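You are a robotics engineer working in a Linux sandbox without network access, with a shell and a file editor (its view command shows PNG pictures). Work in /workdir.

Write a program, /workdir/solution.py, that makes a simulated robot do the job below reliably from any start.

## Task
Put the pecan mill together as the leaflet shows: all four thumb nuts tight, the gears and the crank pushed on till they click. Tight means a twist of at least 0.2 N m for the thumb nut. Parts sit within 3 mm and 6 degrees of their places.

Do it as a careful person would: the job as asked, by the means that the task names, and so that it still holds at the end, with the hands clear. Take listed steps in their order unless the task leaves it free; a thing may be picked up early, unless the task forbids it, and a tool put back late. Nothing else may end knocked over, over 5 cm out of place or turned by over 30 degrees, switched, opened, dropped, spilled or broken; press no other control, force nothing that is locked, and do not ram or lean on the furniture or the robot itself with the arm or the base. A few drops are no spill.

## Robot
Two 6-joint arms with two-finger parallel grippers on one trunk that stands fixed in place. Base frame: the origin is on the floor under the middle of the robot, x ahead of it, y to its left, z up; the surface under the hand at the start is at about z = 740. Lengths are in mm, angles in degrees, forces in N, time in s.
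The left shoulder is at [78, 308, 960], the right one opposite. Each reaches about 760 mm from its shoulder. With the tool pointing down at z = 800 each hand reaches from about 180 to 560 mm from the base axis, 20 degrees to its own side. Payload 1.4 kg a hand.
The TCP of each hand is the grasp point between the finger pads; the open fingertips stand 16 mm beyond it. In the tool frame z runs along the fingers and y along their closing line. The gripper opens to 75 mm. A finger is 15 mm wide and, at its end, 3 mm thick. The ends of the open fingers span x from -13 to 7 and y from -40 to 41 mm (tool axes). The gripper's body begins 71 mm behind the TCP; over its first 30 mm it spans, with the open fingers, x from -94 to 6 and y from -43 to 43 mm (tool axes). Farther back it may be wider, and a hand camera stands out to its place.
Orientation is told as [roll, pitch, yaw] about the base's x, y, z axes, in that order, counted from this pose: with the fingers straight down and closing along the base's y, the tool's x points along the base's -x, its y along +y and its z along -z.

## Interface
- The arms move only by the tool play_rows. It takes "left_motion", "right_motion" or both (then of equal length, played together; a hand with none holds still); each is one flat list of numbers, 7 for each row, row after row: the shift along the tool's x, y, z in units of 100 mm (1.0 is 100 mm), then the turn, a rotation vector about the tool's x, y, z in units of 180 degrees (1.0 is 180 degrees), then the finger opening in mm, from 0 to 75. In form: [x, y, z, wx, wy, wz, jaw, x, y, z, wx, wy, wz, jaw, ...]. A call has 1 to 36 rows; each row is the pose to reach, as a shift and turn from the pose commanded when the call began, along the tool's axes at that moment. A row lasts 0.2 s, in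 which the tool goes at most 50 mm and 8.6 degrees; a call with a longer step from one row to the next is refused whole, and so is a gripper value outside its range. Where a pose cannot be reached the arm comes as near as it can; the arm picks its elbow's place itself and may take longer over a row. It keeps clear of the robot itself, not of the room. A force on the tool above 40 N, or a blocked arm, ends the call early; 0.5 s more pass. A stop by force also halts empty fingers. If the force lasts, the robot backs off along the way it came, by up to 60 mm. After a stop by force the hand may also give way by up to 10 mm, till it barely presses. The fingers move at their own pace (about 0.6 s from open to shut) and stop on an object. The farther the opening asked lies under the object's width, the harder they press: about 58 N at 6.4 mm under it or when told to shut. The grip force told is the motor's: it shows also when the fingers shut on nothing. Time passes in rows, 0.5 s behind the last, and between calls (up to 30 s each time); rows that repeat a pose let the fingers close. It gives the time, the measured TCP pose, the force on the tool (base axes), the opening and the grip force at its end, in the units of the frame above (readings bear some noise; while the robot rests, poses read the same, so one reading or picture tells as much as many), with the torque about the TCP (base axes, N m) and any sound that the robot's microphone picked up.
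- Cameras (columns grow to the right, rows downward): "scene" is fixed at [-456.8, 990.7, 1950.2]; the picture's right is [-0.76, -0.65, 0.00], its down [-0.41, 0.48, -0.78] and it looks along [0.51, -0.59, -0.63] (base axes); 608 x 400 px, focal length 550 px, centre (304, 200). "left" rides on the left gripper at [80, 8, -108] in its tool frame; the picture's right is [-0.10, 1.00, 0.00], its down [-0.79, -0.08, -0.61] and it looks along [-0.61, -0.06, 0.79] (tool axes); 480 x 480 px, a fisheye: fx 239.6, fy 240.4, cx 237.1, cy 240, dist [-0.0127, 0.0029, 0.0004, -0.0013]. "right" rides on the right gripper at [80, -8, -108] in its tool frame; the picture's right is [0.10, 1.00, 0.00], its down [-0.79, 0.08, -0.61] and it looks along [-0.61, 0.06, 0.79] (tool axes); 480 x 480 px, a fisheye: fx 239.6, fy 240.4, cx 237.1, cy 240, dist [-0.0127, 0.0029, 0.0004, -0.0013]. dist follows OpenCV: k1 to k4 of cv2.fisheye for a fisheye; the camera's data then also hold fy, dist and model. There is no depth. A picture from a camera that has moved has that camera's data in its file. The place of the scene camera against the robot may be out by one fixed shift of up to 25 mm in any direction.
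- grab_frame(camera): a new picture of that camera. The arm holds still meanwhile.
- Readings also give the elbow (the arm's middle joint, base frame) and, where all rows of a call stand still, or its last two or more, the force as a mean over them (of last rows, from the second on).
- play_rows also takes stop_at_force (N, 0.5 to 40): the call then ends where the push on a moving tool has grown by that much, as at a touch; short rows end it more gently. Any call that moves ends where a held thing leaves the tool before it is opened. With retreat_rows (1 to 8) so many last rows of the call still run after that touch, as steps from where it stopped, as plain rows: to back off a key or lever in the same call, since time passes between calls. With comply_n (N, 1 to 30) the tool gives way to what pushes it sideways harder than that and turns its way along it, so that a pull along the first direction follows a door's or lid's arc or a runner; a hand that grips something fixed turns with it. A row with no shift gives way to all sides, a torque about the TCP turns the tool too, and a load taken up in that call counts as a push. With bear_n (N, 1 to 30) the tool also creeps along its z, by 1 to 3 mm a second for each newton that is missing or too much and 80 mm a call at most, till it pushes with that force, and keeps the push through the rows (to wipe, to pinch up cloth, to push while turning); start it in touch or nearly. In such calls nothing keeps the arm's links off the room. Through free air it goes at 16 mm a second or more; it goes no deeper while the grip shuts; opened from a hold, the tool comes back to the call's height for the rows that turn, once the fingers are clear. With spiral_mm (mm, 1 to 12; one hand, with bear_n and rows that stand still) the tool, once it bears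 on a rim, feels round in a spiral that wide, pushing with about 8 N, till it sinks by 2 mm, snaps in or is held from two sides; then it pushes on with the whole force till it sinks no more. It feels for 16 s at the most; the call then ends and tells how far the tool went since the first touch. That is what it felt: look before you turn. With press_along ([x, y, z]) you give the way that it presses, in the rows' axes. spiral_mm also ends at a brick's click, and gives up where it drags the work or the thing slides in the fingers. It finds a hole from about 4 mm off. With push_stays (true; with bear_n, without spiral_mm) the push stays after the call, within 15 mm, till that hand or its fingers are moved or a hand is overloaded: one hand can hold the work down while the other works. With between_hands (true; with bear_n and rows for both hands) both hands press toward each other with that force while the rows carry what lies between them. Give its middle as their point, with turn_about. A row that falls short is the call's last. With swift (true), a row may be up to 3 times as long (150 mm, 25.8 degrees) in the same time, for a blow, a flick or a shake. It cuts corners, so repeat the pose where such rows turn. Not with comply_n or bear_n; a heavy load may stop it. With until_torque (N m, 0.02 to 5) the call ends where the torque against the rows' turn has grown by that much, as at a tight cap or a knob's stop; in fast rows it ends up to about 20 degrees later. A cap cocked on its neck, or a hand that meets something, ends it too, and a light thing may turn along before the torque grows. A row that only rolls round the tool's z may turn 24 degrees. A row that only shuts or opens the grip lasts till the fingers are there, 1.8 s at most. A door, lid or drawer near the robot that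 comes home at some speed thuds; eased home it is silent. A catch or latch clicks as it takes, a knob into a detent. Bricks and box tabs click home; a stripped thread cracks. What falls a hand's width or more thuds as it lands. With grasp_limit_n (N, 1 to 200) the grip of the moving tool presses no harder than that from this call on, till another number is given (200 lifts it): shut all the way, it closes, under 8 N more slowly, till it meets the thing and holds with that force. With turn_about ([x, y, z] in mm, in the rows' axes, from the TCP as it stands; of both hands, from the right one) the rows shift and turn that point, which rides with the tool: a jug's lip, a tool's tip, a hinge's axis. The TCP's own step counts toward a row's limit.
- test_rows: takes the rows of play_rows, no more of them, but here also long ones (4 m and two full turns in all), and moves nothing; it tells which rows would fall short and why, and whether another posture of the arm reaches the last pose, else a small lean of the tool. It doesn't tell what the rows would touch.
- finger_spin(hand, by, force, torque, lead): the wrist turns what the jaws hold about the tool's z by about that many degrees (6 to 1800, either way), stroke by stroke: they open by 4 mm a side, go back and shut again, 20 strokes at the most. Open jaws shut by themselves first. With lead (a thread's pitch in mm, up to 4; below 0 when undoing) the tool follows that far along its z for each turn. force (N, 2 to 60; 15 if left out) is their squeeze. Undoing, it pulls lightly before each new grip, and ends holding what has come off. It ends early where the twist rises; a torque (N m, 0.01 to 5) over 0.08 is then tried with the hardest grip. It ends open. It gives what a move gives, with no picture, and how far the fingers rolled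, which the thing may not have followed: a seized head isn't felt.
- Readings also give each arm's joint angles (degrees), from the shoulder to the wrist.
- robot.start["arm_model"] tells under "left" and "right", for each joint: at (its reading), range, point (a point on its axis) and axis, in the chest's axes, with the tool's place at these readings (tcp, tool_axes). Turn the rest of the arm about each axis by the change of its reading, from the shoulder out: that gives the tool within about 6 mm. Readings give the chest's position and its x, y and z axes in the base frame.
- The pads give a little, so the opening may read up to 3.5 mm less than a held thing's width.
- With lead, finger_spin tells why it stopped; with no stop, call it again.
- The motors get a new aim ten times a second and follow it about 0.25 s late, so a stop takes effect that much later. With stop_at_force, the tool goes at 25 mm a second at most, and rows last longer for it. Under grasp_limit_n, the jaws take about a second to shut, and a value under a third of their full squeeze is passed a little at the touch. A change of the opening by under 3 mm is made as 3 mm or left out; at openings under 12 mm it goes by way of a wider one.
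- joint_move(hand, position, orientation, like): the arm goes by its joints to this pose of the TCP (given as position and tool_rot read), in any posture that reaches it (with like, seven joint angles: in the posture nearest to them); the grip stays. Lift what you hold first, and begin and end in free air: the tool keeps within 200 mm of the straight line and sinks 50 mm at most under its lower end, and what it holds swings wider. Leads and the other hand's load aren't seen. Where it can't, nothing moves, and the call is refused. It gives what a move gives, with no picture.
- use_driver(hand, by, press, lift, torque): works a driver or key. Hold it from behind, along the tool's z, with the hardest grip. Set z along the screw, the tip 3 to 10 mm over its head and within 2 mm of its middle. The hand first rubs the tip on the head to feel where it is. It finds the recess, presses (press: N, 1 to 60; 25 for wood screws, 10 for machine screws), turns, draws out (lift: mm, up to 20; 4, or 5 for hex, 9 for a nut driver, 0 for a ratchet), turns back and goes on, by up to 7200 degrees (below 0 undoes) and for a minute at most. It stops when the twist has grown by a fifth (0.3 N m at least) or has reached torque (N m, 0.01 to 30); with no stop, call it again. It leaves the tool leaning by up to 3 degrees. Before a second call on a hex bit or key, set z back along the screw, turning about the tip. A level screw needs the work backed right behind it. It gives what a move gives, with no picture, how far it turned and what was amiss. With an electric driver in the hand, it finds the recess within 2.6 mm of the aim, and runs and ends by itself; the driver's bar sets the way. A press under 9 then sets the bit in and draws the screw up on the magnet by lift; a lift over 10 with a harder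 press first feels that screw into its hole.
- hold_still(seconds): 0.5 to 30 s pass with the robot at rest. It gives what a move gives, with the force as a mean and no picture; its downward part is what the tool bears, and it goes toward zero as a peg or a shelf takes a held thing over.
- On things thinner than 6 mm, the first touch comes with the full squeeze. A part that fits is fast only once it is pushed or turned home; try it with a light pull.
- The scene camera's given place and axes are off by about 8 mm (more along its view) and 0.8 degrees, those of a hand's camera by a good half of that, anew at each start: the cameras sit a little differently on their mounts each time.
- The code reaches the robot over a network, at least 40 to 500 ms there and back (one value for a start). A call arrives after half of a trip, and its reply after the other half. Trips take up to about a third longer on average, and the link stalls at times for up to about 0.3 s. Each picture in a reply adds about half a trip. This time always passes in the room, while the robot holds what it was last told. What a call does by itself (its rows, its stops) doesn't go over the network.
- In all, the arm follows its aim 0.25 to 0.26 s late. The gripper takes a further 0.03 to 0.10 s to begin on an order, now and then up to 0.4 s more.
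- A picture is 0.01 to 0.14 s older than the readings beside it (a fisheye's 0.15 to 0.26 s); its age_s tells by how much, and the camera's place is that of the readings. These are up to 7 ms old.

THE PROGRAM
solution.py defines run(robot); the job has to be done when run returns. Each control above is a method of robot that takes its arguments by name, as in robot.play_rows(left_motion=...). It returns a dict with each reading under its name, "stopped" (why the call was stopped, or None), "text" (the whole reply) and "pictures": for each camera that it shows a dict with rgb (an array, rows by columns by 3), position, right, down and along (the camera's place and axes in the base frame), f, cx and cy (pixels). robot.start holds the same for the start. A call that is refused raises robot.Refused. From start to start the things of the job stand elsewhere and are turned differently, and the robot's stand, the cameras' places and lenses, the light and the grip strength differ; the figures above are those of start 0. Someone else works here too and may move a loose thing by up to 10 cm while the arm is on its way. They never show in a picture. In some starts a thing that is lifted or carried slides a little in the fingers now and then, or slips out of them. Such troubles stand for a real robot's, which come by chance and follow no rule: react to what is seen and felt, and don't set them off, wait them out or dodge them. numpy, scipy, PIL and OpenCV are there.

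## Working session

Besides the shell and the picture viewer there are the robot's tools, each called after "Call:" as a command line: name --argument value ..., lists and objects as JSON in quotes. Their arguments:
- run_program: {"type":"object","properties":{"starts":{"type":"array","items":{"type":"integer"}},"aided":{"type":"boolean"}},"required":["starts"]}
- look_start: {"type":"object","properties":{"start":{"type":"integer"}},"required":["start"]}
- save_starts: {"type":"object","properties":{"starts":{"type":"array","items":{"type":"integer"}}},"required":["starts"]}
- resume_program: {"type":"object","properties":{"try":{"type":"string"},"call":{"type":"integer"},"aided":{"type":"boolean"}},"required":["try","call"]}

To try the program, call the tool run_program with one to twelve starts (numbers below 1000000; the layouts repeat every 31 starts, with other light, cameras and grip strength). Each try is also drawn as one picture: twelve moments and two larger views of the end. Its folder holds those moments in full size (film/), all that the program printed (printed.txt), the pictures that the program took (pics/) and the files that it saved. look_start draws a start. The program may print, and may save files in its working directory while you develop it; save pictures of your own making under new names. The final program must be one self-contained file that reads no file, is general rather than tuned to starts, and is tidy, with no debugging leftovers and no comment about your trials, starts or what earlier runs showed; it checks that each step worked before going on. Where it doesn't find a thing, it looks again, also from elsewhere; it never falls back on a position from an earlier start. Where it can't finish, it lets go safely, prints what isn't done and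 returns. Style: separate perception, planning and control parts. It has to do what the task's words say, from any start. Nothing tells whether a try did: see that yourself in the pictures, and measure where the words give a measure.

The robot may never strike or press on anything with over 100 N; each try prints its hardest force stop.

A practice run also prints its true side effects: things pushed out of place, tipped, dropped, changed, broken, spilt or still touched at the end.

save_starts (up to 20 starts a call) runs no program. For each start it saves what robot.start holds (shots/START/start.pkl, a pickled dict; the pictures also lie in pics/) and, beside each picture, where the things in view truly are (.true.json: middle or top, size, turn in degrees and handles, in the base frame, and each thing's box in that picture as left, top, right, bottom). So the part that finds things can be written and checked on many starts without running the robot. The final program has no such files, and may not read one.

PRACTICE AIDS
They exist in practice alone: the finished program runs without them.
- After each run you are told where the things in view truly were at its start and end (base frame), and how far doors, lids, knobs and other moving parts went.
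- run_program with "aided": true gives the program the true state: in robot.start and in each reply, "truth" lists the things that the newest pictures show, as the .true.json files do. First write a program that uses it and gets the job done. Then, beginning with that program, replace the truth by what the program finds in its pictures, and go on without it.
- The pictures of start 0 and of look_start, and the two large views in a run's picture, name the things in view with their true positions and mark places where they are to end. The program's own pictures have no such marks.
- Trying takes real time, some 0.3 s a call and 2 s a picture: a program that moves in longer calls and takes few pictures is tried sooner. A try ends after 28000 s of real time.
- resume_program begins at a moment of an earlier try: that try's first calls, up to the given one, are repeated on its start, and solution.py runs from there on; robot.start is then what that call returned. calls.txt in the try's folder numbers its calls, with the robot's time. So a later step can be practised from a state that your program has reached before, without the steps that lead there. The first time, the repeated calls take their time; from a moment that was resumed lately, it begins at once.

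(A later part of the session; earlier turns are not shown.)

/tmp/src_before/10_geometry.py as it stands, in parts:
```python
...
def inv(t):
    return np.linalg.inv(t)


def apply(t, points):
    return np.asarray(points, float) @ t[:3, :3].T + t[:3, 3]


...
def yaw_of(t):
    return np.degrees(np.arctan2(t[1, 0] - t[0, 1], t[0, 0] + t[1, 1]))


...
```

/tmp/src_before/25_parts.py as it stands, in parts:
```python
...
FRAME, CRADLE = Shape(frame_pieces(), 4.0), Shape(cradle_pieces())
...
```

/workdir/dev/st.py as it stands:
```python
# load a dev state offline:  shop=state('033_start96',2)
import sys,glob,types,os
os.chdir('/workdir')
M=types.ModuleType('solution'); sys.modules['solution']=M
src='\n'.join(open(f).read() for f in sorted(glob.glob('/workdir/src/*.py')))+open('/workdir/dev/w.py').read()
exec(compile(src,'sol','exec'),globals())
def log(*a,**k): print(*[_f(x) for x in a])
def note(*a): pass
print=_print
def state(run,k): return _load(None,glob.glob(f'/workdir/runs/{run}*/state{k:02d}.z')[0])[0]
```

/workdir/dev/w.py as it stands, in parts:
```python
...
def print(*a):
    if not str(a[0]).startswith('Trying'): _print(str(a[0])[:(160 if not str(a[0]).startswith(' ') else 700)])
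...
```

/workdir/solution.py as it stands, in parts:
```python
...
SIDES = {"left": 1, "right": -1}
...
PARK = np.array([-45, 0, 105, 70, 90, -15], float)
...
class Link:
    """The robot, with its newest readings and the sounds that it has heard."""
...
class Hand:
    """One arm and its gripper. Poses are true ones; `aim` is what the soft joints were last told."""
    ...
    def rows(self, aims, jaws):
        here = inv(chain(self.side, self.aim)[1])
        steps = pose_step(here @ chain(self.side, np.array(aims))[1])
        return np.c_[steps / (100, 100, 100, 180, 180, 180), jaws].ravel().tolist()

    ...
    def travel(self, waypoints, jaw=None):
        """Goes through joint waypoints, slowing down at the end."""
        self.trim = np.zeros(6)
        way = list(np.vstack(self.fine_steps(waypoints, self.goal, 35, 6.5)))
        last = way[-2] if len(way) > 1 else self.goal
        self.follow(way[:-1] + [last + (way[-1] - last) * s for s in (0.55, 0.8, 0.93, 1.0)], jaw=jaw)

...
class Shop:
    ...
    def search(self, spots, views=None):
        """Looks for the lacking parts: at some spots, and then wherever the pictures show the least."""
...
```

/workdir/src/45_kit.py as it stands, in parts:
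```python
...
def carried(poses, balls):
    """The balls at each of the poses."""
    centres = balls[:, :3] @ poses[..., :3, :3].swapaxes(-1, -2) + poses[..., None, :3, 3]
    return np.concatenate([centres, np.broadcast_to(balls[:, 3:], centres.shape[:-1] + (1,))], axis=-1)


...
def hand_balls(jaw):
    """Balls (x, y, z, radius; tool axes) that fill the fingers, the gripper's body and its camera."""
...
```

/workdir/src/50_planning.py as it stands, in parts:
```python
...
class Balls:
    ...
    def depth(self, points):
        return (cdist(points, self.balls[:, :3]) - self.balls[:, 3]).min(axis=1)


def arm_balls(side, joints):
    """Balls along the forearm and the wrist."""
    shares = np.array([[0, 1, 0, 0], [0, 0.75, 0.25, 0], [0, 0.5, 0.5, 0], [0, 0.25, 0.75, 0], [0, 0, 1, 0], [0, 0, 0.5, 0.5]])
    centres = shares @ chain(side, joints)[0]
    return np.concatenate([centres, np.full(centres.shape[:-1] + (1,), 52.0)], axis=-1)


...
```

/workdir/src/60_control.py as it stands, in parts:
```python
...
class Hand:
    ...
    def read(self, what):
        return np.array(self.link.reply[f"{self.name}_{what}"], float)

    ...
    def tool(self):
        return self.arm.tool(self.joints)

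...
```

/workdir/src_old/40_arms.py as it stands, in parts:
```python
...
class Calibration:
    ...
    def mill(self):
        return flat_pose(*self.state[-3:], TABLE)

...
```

```bash
cd /workdir; cat > dev/probe.py <<'EOF'
import re,pickle
def run(robot):
    link=Link(robot); hands=[Hand(link,n) for n in SIDES]
    for h in hands: h.travel([PARK],40)
    h=hands[0]; print(robot.start['chest position'])
    q0=np.array([52,15,138,-36,145,30.]); s=''
    for jaw in (29.,):
      for j in range(6):
        for d in (-30,-12,12,30) if j else (0,-30,-12,12):
            q=q0.copy(); q[j]+=d
            mid=np.array([47,6,110,-10,131,16.])
            way=np.vstack([np.linspace(h.aim,mid,13)[1:],np.linspace(mid,q,25)[1:]])
            t=robot.test_rows(**{h.name+'_motion':h.rows(way,np.full(36,jaw))})['text']
            m=re.search(r'row (\d+): ([^;)]*)',t)
            s+=f'{j}{d:+d}:'+(f'{m.group(1)}{m.group(2)[-6:]} ' if m else 'ok ')
    print(s)
EOF
cat src/*.py | grep -v '  #D$' > solution.py; cat dev/probe.py >> solution.py; python3 -c "import solution"
```

```text
(no output)
```

Call:
run_program --starts '[105]'

```text
start 105: the program ran to its end; ended at 8 s after 26 calls; force stops 0; side effects: none; picture: runs/036_start105/film.png
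truly, at the start (base frame, mm): mill frame middle [521.0, 165.0, 824.0], turned -161.0 degrees; catch box middle [399.0, 365.0, 762.0], turned -85.0 degrees; white bearing middle [416.0, 578.0, 752.0], turned -86.0 degrees; blue bearing middle [471.0, 286.0, 757.0], turned 1.0 degrees; white bearing middle [679.0, 502.0, 752.0], turned -26.0 degrees; blue bearing middle [295.0, 383.0, 757.0], turned -81.0 degrees; black roller middle [615.0, 395.0, 769.0], turned -65.0 degrees; silver roller middle [636.0, 329.0, 769.0], turned -65.0 degrees; hopper middle [515.0, -88.0, 770.0], turned -84.0 degrees; finger guard middle [528.0, -245.0, 762.0], turned 3.0 degrees; hopper lid middle [395.0, -303.0, 758.0], turned -137.0 degrees; black gear middle [349.0, 10.0, 750.0], turned -165.0 degrees; brass gear middle [293.0, 280.0, 750.0], turned -154.0 degrees; crank middle [328.0, -148.0, 763.0], turned -85.0 degrees; thumb nut middle [411.0, -19.0, 748.0], turned 85.0 degrees; thumb nut middle [646.0, 18.0, 748.0], turned 30.0 degrees
truly, at the end (base frame, mm): mill frame middle [521.0, 165.0, 824.0], turned -161.0 degrees; catch box middle [399.0, 365.0, 762.0], turned -85.0 degrees; white bearing middle [416.0, 578.0, 752.0], turned -86.0 degrees; blue bearing middle [471.0, 286.0, 757.0], turned 1.0 degrees; white bearing middle [679.0, 502.0, 752.0], turned -26.0 degrees; blue bearing middle [295.0, 383.0, 757.0], turned -81.0 degrees; black roller middle [615.0, 395.0, 769.0], turned -65.0 degrees; silver roller middle [636.0, 329.0, 769.0], turned -65.0 degrees; hopper middle [515.0, -88.0, 770.0], turned -84.0 degrees; finger guard middle [528.0, -245.0, 762.0], turned 3.0 degrees; hopper lid middle [395.0, -303.0, 758.0], turned -137.0 degrees; black gear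 middle [349.0, 10.0, 750.0], turned -165.0 degrees; brass gear middle [293.0, 280.0, 750.0], turned -154.0 degrees; crank middle [328.0, -148.0, 763.0], turned -85.0 degrees; thumb nut middle [411.0, -19.0, 748.0], turned 85.0 degrees; thumb nut middle [646.0, 18.0, 748.0], turned 30.0 degrees
[-0.0, 0.0, 960.0]
0+0:ok 0-30:ok 0-12:ok 0+12:ok 1-30:ok 1-12:ok 1+12:ok 1+30:ok 2-30:ok 2-12:ok 2+12:ok 2+30:32s body 3-30:ok 3-12:ok 3+12:ok 3+30:ok 4-30:ok 4-12:ok 4+12:ok 4+30:ok 5-30:ok 5-12:ok 5+12:ok 5+30:ok
```

```bash
cd /workdir; grep -n "" runs/034_start105/log.txt | sed -n '/ 316 /,$p' | cut -c1-150 | head -12; grep "drag 1\|drag -1\|shove" runs/034_start105/log.txt; ls runs/034_start105/film | tr '\n' ' '; tail -22 runs/034_start105/calls.txt | cut -c1-200 | head -12
```

```text
67:  316   in -3 -3.5 [1.2 3.5 0.9]
68:  322   mill left 0.69 [2.9 1.4 2.2 0.1 -0.2 -0.0]
69:  322   confirm catch box 1.08 [1.9 7.0 1.6 -0.7 -0.5 1.6] [TRUE [[2.0 -61.0 30.0] 1 0 [748.0 792.0]]]
70:  322 STEP 3 sliding the catch box home calls 162 cpu 40
71:  322 knob left [0.8 0.2 -0.6] [0.0 0.9 0.3]
72:  335   STOP left at [49.2 18.2 135.6 -38.8 142.4 27.6] rows [47.0 6.1 109.9 -10.2 131.0 15.7] [50.6 26.7 143.8 -12.3 136.1 27.9] [left hand out of
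73:  335 TROUBLE the left arm stopped: out of reach @slide_box_home>close_in>go>travel>follow>play
74:  336   STOP left at [49.2 18.2 135.6 -38.8 142.4 27.6] rows [50.1 16.8 136.6 -37.9 143.5 28.5] [53.7 13.2 139.1 -34.8 146.9 30.8] [left hand out o
75:  336 TROUBLE the left arm stopped: out of reach @recover>withdraw>glide>follow>play
76:  337   STOP left at [49.2 18.2 135.6 -38.8 142.5 27.6] rows [50.1 16.8 136.6 -37.9 143.5 28.5] [53.7 13.2 139.1 -34.8 146.9 30.8] [left hand out o
77:  337 TROUBLE the left arm stopped: out of reach @recover>withdraw>glide>follow>play
78:  338   STOP left at [49.2 18.2 135.6 -38.9 142.6 27.6] rows [50.2 16.6 136.7 -37.8 143.8 28.6] [53.7 13.2 139.1 -34.8 147.0 30.9] [left hand out o
  116 shove [480.0 125.0] -90 12 [blue bearing thumb nut]
  209 drag 1 6 12 12 to [480.0 125.0] -90
  269 shove [484.0 127.0] -92 2 []
00_0s.png 01_30s.png 02_79s.png 03_109s.png 04_194s.png 05_223s.png 06_234s.png 07_242s.png 08_254s.png 09_261s.png 10_322s.png 11_349s.png 151 308.2 s play_rows
152 309.6 s play_rows
153 310.8 s play_rows
154 312.2 s play_rows
155 313.6 s play_rows
156 315.0 s play_rows
157 316.0 s play_rows
158 317.8 s play_rows
159 319.2 s play_rows
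160 321.8 s play_rows
161 321.9 s grab_frame
162 322.1 s grab_frame
```

View /workdir/runs/034_start105/film.png

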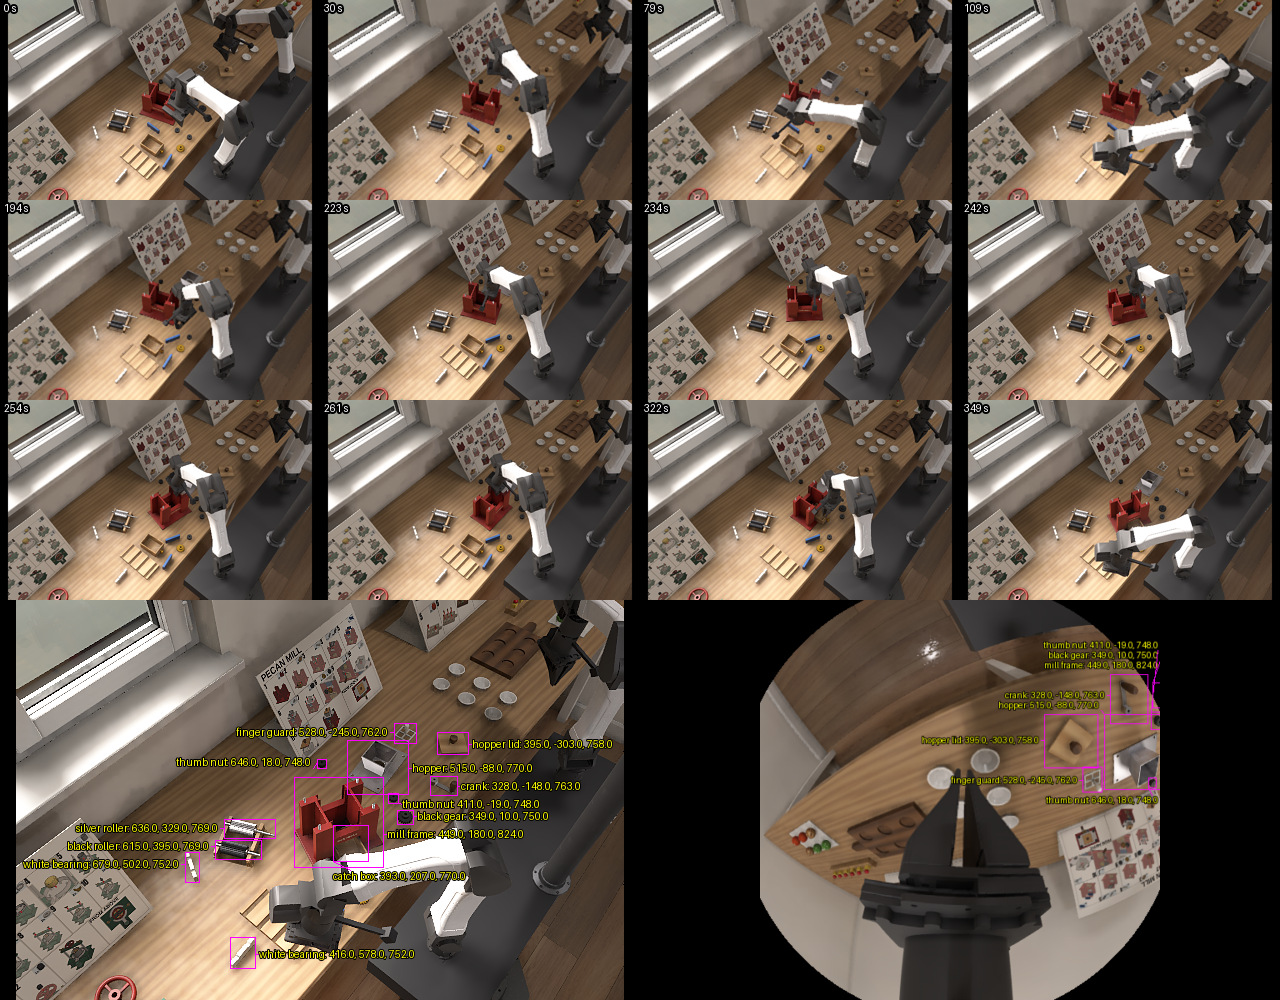

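```bash
cd /workdir; grep -h TROUBLE runs/034*/log.txt | cut -c15- | sed 's/stopped in row [0-9]* ([a-z ]*)://; s/left \|right //; s/the commanded.*@/@/' | cut -c1-130 | sort | uniq -c | sort -rn; grep -c "take " runs/034*/log.txt | tr '\n' ' ' | sed 's/runs.034_start//g; s/.log.txt//g'; grep -h SLID runs/034*/log.txt | cut -c1-100; for d in runs/033* runs/034*; do echo $d $(tail -1 $d/log.txt | cut -c1-30) $(( $(stat -c %Y $d/log.txt) - $(stat -c %Y $d/state01.z) )); done
```

```text
     29 the arm stopped: out of reach @recover>withdraw>glide>follow>play
     10 the catch box does not slide home @slide_box_home
      6 the white bearing does not go in @put_in>insert
      6 the mill does not come to its place @stand_mill
      4 the thumb nut does not go in @put_in>insert
      3 the crank is not where it was @put_in>fetch>regrasp>hand_over>close_in
      2 the thumb nut is not where it was @stand_mill>move_aside>take>close_in
      2 the catch box is not where it was @slide_box_home>close_in
      2 the catch box is not where it was @put_in>fetch>take>close_in
      2 the arm stopped: out of reach @slide_box_home>close_in>go>travel>follow>play
      2 no hand can bring the white bearing to its place @put_in>fetch
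      1 the mill is not where it was @stand_mill>drag>grasp_mill>look_at_mill
      1 the catch box has slid in the fingers @put_in>insert>take_aim
      1 the black roller lies a little elsewhere @put_in>fetch>take>close_in
      1 the arm stopped: out of reach @slide_box_home>withdraw>glide>follow>play
      1 the arm stopped:  the held thing left the tool; @slide_box_home>feel_in>glide>follow>play
      1 the arm stopped:  the held thing left the tool; @slide_box_home>feel_in>circle_about>follow>play
      1 the arm stopped:  the force on the tool passed its limit at 46 N (the readings are from after the stop); @put_in>fetch>take>close_
      1 the arm stopped:  the force on the tool passed its limit at 40 N (the readings are from after the stop); @clear_away>park>go>trave
      1 the arm stopped:  the arm was blocked; @stand_mill>drag>lean>play
100:7 101:3 102:5 103:9 104:3 105:3 106:3 95:3 96:3 97:3 98:17 99:2   301   held 0.39 SLID [2.9 2.2 -3.2 -0.5 -10.4 0.1] w 3.4stat: cannot statx 'runs/033_start95/state01.z': No such file or directory
bash: 1798728438 -  : arithmetic syntax error: operand expected (error token is "-  ")
```

```bash
cd /workdir; sed -n '/STEP 4/,$p' runs/034_start100/log.txt | cut -c1-140 | head -90
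```

```text
  474 STEP 4 putting the white bearing in calls 197 cpu 41
  474 take white bearing [331.0 420.0 738.0] 1 cost 2.1 jaw 24 z [0.0 0.3 -0.9]
  478   see white bearing 1.36 [-1.2 -0.7 4.6 -1.2 -0.1 -0.2]
  481   see white bearing 1.36 [2.6 0.6 -1.4 0.8 -0.4 0.6]
  484   shut [1.1 1.1 0.3 0.0 0.2 0.4] w 9.2
  487   held 0.7  [1.0 0.5 -1.5 0.7 0.5 0.5] w 9.2
  487 insert white bearing left z [0.3 -0.0 -0.9]
  492   held 0.78  [0.3 0.3 -0.7 0.8 0.6 0.3] w 9.2
  492   mill left 0.72 [1.0 -0.5 -0.9 0.0 0.0 -0.2]
  497   held 0.79  [0.2 0.3 -0.6 0.7 0.6 0.2] w 9.2
  497   mill left 0.71 [0.9 -1.3 -0.4 -0.0 0.1 -0.1]
  501   in 60.0 60.0 [-1.0 1.9 60.0]
  503   in 52.0 52.2 [-1.2 -0.7 52.2]
  505   in 44.2 44.2 [-0.1 1.1 44.2]
  506   in 36.2 36.5 [-0.9 -0.2 36.5]
  508   in 28.5 28.8 [-0.4 0.2 28.8]
  510   in 20.8 21.5 [-1.1 0.6 21.5]
  511   in 13.5 13.5 [-0.8 0.1 13.5]
  513   in 5.5 6.0 [-0.3 0.3 6.0]
  515   in -2.0 -0.2 [-0.8 0.5 -0.2]
  516   in -3 -0.5 [-0.9 0.1 -0.5]
  522   mill left 0.65 [0.5 -0.7 0.6 -0.1 0.2 -0.2]
  522   confirm white bearing 1.12 [-4.2 0.4 3.3 -1.1 1.0 -1.9] [TRUE [[-0.0 45.0 102.0] -1 0 [830.0 855.0]]]
  522 STEP 5 putting the white bearing in calls 226 cpu 42
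  522 take white bearing [448.0 -48.0 740.0] 1 cost 2.7 jaw 24 z [0.3 0.2 -0.9]
  527   see white bearing 1.33 [5.4 1.9 1.9 1.3 -0.8 -0.3]
  529   see white bearing 1.28 [1.4 -0.8 2.2 0.6 -1.1 0.1]
  532   shut [1.0 0.8 -1.5 -0.2 -0.0 0.3] w 9.2
  535   held 0.73  [0.5 -1.2 0.3 -2.2 0.2 0.1] w 9.2
  535 insert white bearing left z [0.3 0.0 -0.9]
  540   held 0.69  [0.9 -0.6 -0.4 -0.1 0.6 -0.1] w 9.2
  540   mill left 0.71 [1.0 -2.1 -1.4 -0.0 0.0 0.0]
  542   held 0.69  [-0.2 -0.9 1.4 -0.9 -0.2 -0.0] w 9.2
  542   mill left 0.71 [0.5 -2.4 -1.1 -0.0 0.0 0.1]
  547   in 57.5 63.3 [-2.8 1.6 63.3]
  554   seek 0 63.6
  556   in 55.6 62.7 [-3.6 0.6 62.7]
  564   seek 1 63.3
  565   in 55.3 62.9 [-3.9 0.8 62.9]
  573   seek 2 63.6
  574   in 55.6 63.1 [-2.9 0.6 63.1]
  574   held 0.75  [-1.1 -1.1 2.8 -1.9 -0.3 0.0] w 8.8
  574   mill left 0.71 [1.1 -1.8 -1.7 0.1 -0.1 0.0]
  574   seen short [-1.8 0.7 64.8]
  577   held 0.75  [-0.6 -1.1 2.1 -2.0 -0.0 0.2] w 8.8
  577   mill left 0.74 [0.7 -1.3 -0.7 -0.0 0.1 -0.1]
  580   held 0.72  [-0.5 -1.0 2.0 -1.6 0.1 0.1] w 8.8
  580   mill left 0.72 [2.0 -0.8 -1.7 -0.0 -0.0 -0.2]
  584   in 57.5 64.3 [-2.9 0.8 64.3]
  592   seek 0 64.7
  593   in 56.7 64.2 [-3.2 1.3 64.2]
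  601   seek 1 64.6
  603   in 56.6 64.0 [-2.9 0.8 64.0]
  610   seek 2 65.0
  612   in 57.0 63.8 [-4.2 0.6 63.8]
  612   held 0.76  [-1.7 -1.2 3.7 -2.2 -0.4 0.2] w 8.8
  612   mill left 0.71 [0.8 -1.8 -1.7 0.1 0.0 0.0]
  612   seen short [-1.4 2.0 64.9]
  615   held 0.76  [-1.0 -1.1 2.8 -2.1 0.0 0.1] w 8.8
  615   mill left 0.7 [0.6 -1.0 -0.7 -0.0 0.1 -0.1]
  623   held 0.77  [-1.1 -1.1 2.8 -2.1 0.1 0.1] w 8.8
  623   mill left 0.73 [1.2 -0.1 -0.9 0.1 0.1 -0.2]
  628   in 59.9 64.2 [-1.0 0.5 64.2]
  635   seek 0 64.4
  637   in 56.4 63.6 [-1.8 -0.8 63.6]
  644   seek 1 64.2
  646   in 56.2 63.4 [-2.8 0.6 63.4]
  654   seek 2 64.3
  655   in 56.3 63.5 [-2.5 0.5 63.5]
  655   held 0.76  [-0.9 -1.1 2.7 -2.0 0.4 0.1] w 8.8
  655   mill left 0.71 [0.8 -1.8 -1.4 0.2 -0.0 0.1]
  655   seen short [-2.3 2.3 64.0]
  658 TROUBLE the white bearing does not go in @put_in>insert
  658 insert white bearing left z [0.3 0.0 -0.9]
  660   held 0.76  [-1.2 -1.1 3.0 -2.1 0.2 0.0] w 8.8
  660   mill left 0.73 [1.0 -1.8 -1.3 0.0 -0.0 0.0]
  662   held 0.76  [-0.8 -1.1 2.5 -2.1 0.4 0.1] w 8.8
  662   mill left 0.72 [0.6 -2.4 -1.2 0.1 0.1 0.1]
  666   in 59.2 64.3 [-1.8 0.5 64.3]
  674   seek 0 64.0
  676   in 56.0 64.0 [-2.1 0.7 64.0]
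  683   seek 1 63.9
  685   in 55.9 63.5 [-4.6 1.2 63.5]
  693   seek 2 64.5
  694   in 56.5 63.6 [-2.5 1.0 63.6]
  694   held 0.78  [-0.8 -1.1 2.4 -2.2 0.6 0.2] w 8.8
  694   mill left 0.72 [0.6 -1.6 -1.5 0.1 0.0 0.0]
  694   seen short [-2.5 0.4 63.9]
  697   held 0.75  [-0.3 -1.0 1.7 -2.1 1.0 0.2] w 8.8
  697   mill left 0.72 [0.4 -1.9 -0.8 0.1 0.0 0.1]
```

```bash
cd /workdir; grep -B6 -A3 "46 N" runs/034_start95/log.txt | cut -c1-210 | head -12; cat > dev/pc.py <<'EOF'
exec(open('dev/st.py').read())
import re
l=[x for x in open('runs/034_start95/log.txt') if '46 N' in x][0]
qs=[np.array(m.split(),float) for m in re.findall(r'\[([-\d. ]+)\]',l)]
shop=state('034_start95',2); h=shop.hands['right' in l.split()[2]]
print(shop.bench.mill[:3,3],yaw_of(shop.bench.mill))
for q in (qs[0],qs[2]):
    T=h.arm.tool(q); b=np.vstack([carried(T,hand_balls(17)),arm_balls(h.side,q)]); loc=apply(inv(shop.bench.mill),b[:,:3]); d=FRAME.depth(loc)-b[:,3]
    print(T[:3,3].round(),T[:3,2].round(2),T[:3,0].round(2),[(k-len(b),round(d[k]),loc[k].round()) for k in np.argsort(d)[:3]])
    C=apply(inv(T)@shop.bench.mill,FRAME.points); m=(C[:,2]<-30)&(abs(C[:,1])<70)&(C[:,0]>-130)&(C[:,0]<110); print(C[m][np.argsort(abs(C[m][:,1]))][::6][:14].round().tolist())
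EOF
python3 dev/pc.py
```

```text
  213   see catch box 0.42 [-12.6 19.0 0.5 0.3 -0.0 -0.7]
  213 TROUBLE the catch box is not where it was @put_in>fetch>take>close_in
  236 search 0 3 [[catch box [385.0 255.0 740.0] 1.13]] doubtful []
  236 take catch box [385.0 255.0 740.0] 1 cost 1.9 jaw 17.2 z [0.0 -0.2 -1.0]
  240   see catch box 1.1 [3.1 1.1 -0.7 -0.4 0.1 -0.2]
  242   see catch box 1.08 [-1.1 -2.7 1.6 -0.8 -0.4 -0.9]
  244   STOP left at [8.6 16.3 129.2 30.1 83.6 -70.0] rows [8.6 21.4 130.9 24.6 80.2 -70.7] [8.6 21.4 130.9 24.6 80.2 -70.7] [stops so far: 1, the hardest at 46 N stopped in row 1 (left hand): the force on the 
  244 TROUBLE the left arm stopped: stopped in row 1 (left hand): the force on the tool passed its limit at 46 N (the readings are from after the stop); the commanded pose is now the measured one @put_in>fetch>
  247 take catch box [383.0 253.0 741.0] 1 cost 1.8 jaw 17.2 z [0.0 -0.2 -1.0]
  249   see catch box 1.1 [-0.3 3.1 -1.8 0.3 0.2 0.8]
  251   see catch box 0.99 [1.1 0.6 0.9 1.1 0.1 0.7]
--
[454.9  58.  740. ] -73.91861745677936
[343. 277. 801.] [ 0.  -0.1 -1. ] [-0.2  1.  -0.1] [(np.int64(-29), 64, array([-169.,  -21.,  154.])), (np.int64(-30), 66, array([-171.,  -42.,  154.])), (np.int64(-31), 67, array([-172.,  -64.,  153.]))]
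[]
[338. 268. 772.] [ 0.  -0.2 -1. ] [-0.2  1.  -0.2] [(np.int64(-29), 60, array([-165.,  -25.,  126.])), (np.int64(-30), 62, array([-167.,  -46.,  127.])), (np.int64(-31), 64, array([-169.,  -68.,  128.]))]
[]
```

```bash
cd /workdir; grep "screw\|hard\|STEP" runs/034_start98/log.txt | sed -n '/STEP 11/,$p' | cut -c1-150 | sed 's/\[TRUE.*\] \[/[/' | head -64
```

```text
  666 STEP 11 putting the thumb nut in calls 362 cpu 47
  721 STEP 12 tightening the thumb nut calls 386 cpu 48
  721 screw left 9 tilt 10
  949   stroke hard 6.2 0.36 w 25.2 [2.5 -2.2 2.2 -0.3 0.9 -2.1]  [TRUE [[-73.7 45.7 163.0] -62 0 [895.0 912.0]]]
  953   stroke hard 6.2 0.48 w 24.2 [1.3 -2.7 2.0 -0.4 0.8 -3.3]  [TRUE [[-73.7 45.7 163.0] -72 0 [895.0 912.0]]]
  960 STEP 13 putting the thumb nut in calls 439 cpu 49
 1007 STEP 14 tightening the thumb nut calls 463 cpu 51
 1014 screw left 10 tilt 10
 1243   stroke hard 6.2 0.28 w 25.2 [-0.0 1.6 0.1 -0.7 -0.4 -1.7]  [TRUE [[73.7 45.6 163.0] -168 0 [895.0 912.0]]]
 1247   stroke hard 6.3 0.36 w 24.2 [-0.3 1.6 -0.3 -0.6 -0.4 -2.4]  [TRUE [[73.7 45.6 163.0] -177 0 [895.0 912.0]]]
 1252   stroke hard 6.3 0.39 w 24.0 [-1.6 1.4 -0.1 -0.6 -0.3 -2.3]  [TRUE [[73.7 45.6 163.0] -177 0 [895.0 912.0]]]
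 1258 STEP 15 putting the thumb nut in calls 518 cpu 52
 1756 STEP 16 tightening the thumb nut calls 719 cpu 59
 1756 screw left 12 tilt 0
 1977   stroke hard 6.2 0.28 w 25.9 [1.3 0.1 1.9 0.1 0.7 -2.6]  [TRUE [[-74.6 -42.9 163.0] -133 0 [895.0 912.0]]]
 1982   stroke hard 6.3 0.41 w 25.2 [0.1 0.5 2.3 -0.1 0.5 -3.8]  [TRUE [[-74.6 -42.9 163.0] -144 0 [895.0 912.0]]]
 1987   stroke hard 6.3 0.52 w 24.0 [-0.4 0.5 1.8 -0.1 0.4 -4.5]  [TRUE [[-74.6 -42.9 163.0] -151 0 [895.0 912.0]]]
 1995 STEP 17 putting the thumb nut in calls 767 cpu 61
 2041 STEP 18 tightening the thumb nut calls 792 cpu 62
 2050 screw left 12 tilt 30
 2258   stroke hard 6.5 0.19 w 24.2 [-0.9 -0.2 1.3 -0.2 -0.2 -1.2]  [TRUE [[73.7 -43.3 163.0] 52 0 [895.0 912.0]]]
 2262   stroke hard 6.5 0.17 w 24.2 [-1.5 0.1 1.4 -0.1 -0.3 -1.2]  [TRUE [[73.7 -43.3 163.0] 52 0 [895.0 912.0]]]
 2267   stroke hard 6.5 0.19 w 24.2 [-1.2 0.1 1.5 -0.0 -0.2 -1.2]  [TRUE [[73.7 -43.3 163.0] 52 0 [895.0 912.0]]]
 2271   stroke hard 6.6 0.14 w 24.2 [-1.1 0.2 1.5 0.0 -0.2 -1.1]  [TRUE [[73.7 -43.3 163.0] 51 0 [895.0 912.0]]]
 2276   stroke hard 6.6 0.13 w 24.2 [-1.2 0.3 1.3 0.1 -0.3 -1.0]  [TRUE [[73.7 -43.3 163.0] 51 0 [895.0 912.0]]]
 2280   stroke hard 6.7 0.14 w 24.2 [-0.6 0.1 1.5 -0.1 0.1 -0.9]  [TRUE [[73.7 -43.3 163.0] 51 0 [895.0 912.0]]]
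 2284   stroke hard 6.7 0.17 w 24.2 [-0.9 0.0 1.4 -0.2 -0.4 -0.9]  [TRUE [[73.7 -43.3 163.0] 51 0 [895.0 912.0]]]
 2289   stroke hard 6.8 0.15 w 24.2 [-0.5 0.2 1.2 -0.1 0.0 -0.8]  [TRUE [[73.7 -43.3 163.0] 51 0 [895.0 912.0]]]
 2293   stroke hard 6.8 0.07 w 24.2 [-0.7 0.1 1.2 -0.2 -0.2 -0.6]  [TRUE [[73.7 -43.3 163.0] 51 0 [895.0 912.0]]]
 2304   stroke hard 7.1 0.2 w 24.5 [1.1 0.5 0.1 -0.0 0.3 -0.7]  [TRUE [[73.7 -43.3 163.0] 50 0 [895.0 912.0]]]
 2309   stroke hard 7.1 -0.04 w 24.2 [0.1 0.5 1.0 -0.1 -0.0 -0.5]  [TRUE [[73.7 -43.3 163.0] 50 0 [895.0 912.0]]]
 2319   stroke hard 7.1 -0.01 w 24.5 [0.8 0.3 0.3 -0.1 -0.1 -0.4]  [TRUE [[73.7 -43.3 163.0] 49 0 [895.0 912.0]]]
 2328   stroke hard 7.2 -0.06 w 24.5 [1.0 0.5 -0.3 -0.0 0.1 0.0]  [TRUE [[73.7 -43.3 163.0] 49 0 [895.0 912.0]]]
 2338   stroke hard 7.2 -0.1 w 24.7 [1.9 0.7 -0.3 -0.1 0.1 -0.1]  [TRUE [[73.4 -44.2 163.0] 48 0 [895.0 912.0]]]
 2349   stroke hard 7.5 -0.1 w 24.7 [1.5 0.7 -0.2 0.1 0.1 -0.3]  [TRUE [[74.4 -44.5 163.0] 48 0 [895.0 912.0]]]
 2358   stroke hard 7.5 -0.06 w 24.7 [1.7 0.6 -0.4 -0.1 0.2 -0.1]  [TRUE [[74.4 -44.5 163.0] 48 0 [895.0 912.0]]]
 2369   stroke hard 7.8 -0.08 w 24.7 [1.9 0.8 -0.7 -0.4 -0.0 -0.4]  [TRUE [[73.4 -44.2 163.0] 47 0 [895.0 912.0]]]
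 2380   stroke hard 8.1 -0.03 w 25.0 [2.1 0.8 -0.5 -0.2 0.2 -0.4]  [TRUE [[74.4 -42.0 163.0] 47 0 [895.0 912.0]]]
 2389   stroke hard 8.1 0.13 w 25.0 [2.9 0.9 -0.6 -0.2 0.2 -0.7]  [TRUE [[74.4 -42.0 163.0] 45 0 [895.0 912.0]]]
 2393   stroke hard 8.2 0.14 w 25.2 [2.4 0.7 -0.8 -0.3 0.1 -0.8]  [TRUE [[74.4 -42.0 163.0] 45 0 [895.0 912.0]]]
 2398   stroke hard 8.2 0.21 w 25.2 [2.9 0.8 -0.8 -0.4 0.1 -0.9]  [TRUE [[74.4 -42.0 163.0] 44 0 [895.0 912.0]]]
 2402   stroke hard 8.2 0.06 w 25.2 [2.7 0.9 -0.8 -0.2 0.2 -0.8]  [TRUE [[74.4 -42.0 163.0] 44 0 [895.0 912.0]]]
 2413   stroke hard 8.5 0.23 w 25.2 [2.9 1.2 -0.9 -0.2 0.4 -0.9]  [TRUE [[74.4 -42.0 163.0] 44 0 [895.0 912.0]]]
 2417   stroke hard 8.6 0.21 w 25.2 [2.9 1.1 -0.9 -0.4 0.2 -1.0]  [TRUE [[74.4 -42.0 163.0] 43 0 [895.0 912.0]]]
 2421   stroke hard 8.6 0.12 w 25.2 [3.0 1.0 -0.7 -0.6 0.4 -1.0]  [TRUE [[74.4 -42.0 163.0] 43 0 [895.0 912.0]]]
 2425   stroke hard 8.6 0.21 w 25.2 [2.8 1.1 -0.8 -0.2 0.3 -1.0]  [TRUE [[74.4 -42.0 163.0] 43 0 [895.0 912.0]]]
 2430   stroke hard 8.7 0.23 w 25.2 [3.2 1.4 -0.8 -0.3 0.3 -0.8]  [TRUE [[74.4 -42.0 163.0] 43 0 [895.0 912.0]]]
 2434   stroke hard 8.7 0.14 w 25.2 [3.2 1.3 -0.9 -0.4 0.3 -1.0]  [TRUE [[74.4 -42.0 163.0] 42 0 [895.0 912.0]]]
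 2438   stroke hard 8.8 0.15 w 25.4 [2.8 1.0 -0.9 -0.5 0.3 -1.0]  [TRUE [[74.4 -42.0 163.0] 42 0 [895.0 912.0]]]
 2442   stroke hard 8.8 0.13 w 25.4 [2.7 1.2 -0.7 -0.5 0.3 -1.1]  [TRUE [[74.4 -42.0 163.0] 42 0 [895.0 912.0]]]
 2447   stroke hard 8.9 0.22 w 25.4 [3.0 1.2 -0.8 -0.4 0.2 -1.1]  [TRUE [[74.4 -42.0 163.0] 41 0 [895.0 912.0]]]
 2451   stroke hard 8.9 0.19 w 25.4 [2.8 1.2 -0.8 -0.8 0.5 -1.1]  [TRUE [[74.4 -42.0 163.0] 41 0 [895.0 912.0]]]
 2455   stroke hard 8.9 0.2 w 25.7 [3.0 1.3 -0.6 -0.4 0.3 -1.0]  [TRUE [[74.4 -42.0 163.0] 39 0 [895.0 912.0]]]
 2460   stroke hard 9.0 0.25 w 25.7 [2.6 1.4 -0.7 -0.4 0.2 -1.1]  [TRUE [[74.4 -42.0 163.0] 38 0 [895.0 912.0]]]
 2464   stroke hard 9.0 0.17 w 25.7 [2.8 1.3 -0.6 -0.5 0.1 -1.5]  [TRUE [[74.1 -42.9 163.0] 36 0 [895.0 912.0]]]
 2468   stroke hard 9.1 0.34 w 25.9 [2.1 1.2 -0.3 -0.7 0.2 -1.9]  [TRUE [[74.1 -42.9 163.0] 33 0 [895.0 912.0]]]
 2472   stroke hard 9.1 0.34 w 25.9 [1.7 1.4 0.2 -0.9 0.3 -2.4]  [TRUE [[74.1 -42.9 163.0] 30 0 [895.0 912.0]]]
 2479 STEP 19 putting the black gear in calls 919 cpu 65
 2566 STEP 20 putting the brass gear in calls 959 cpu 70
 2660 STEP 21 putting the crank in calls 1001 cpu 77
```

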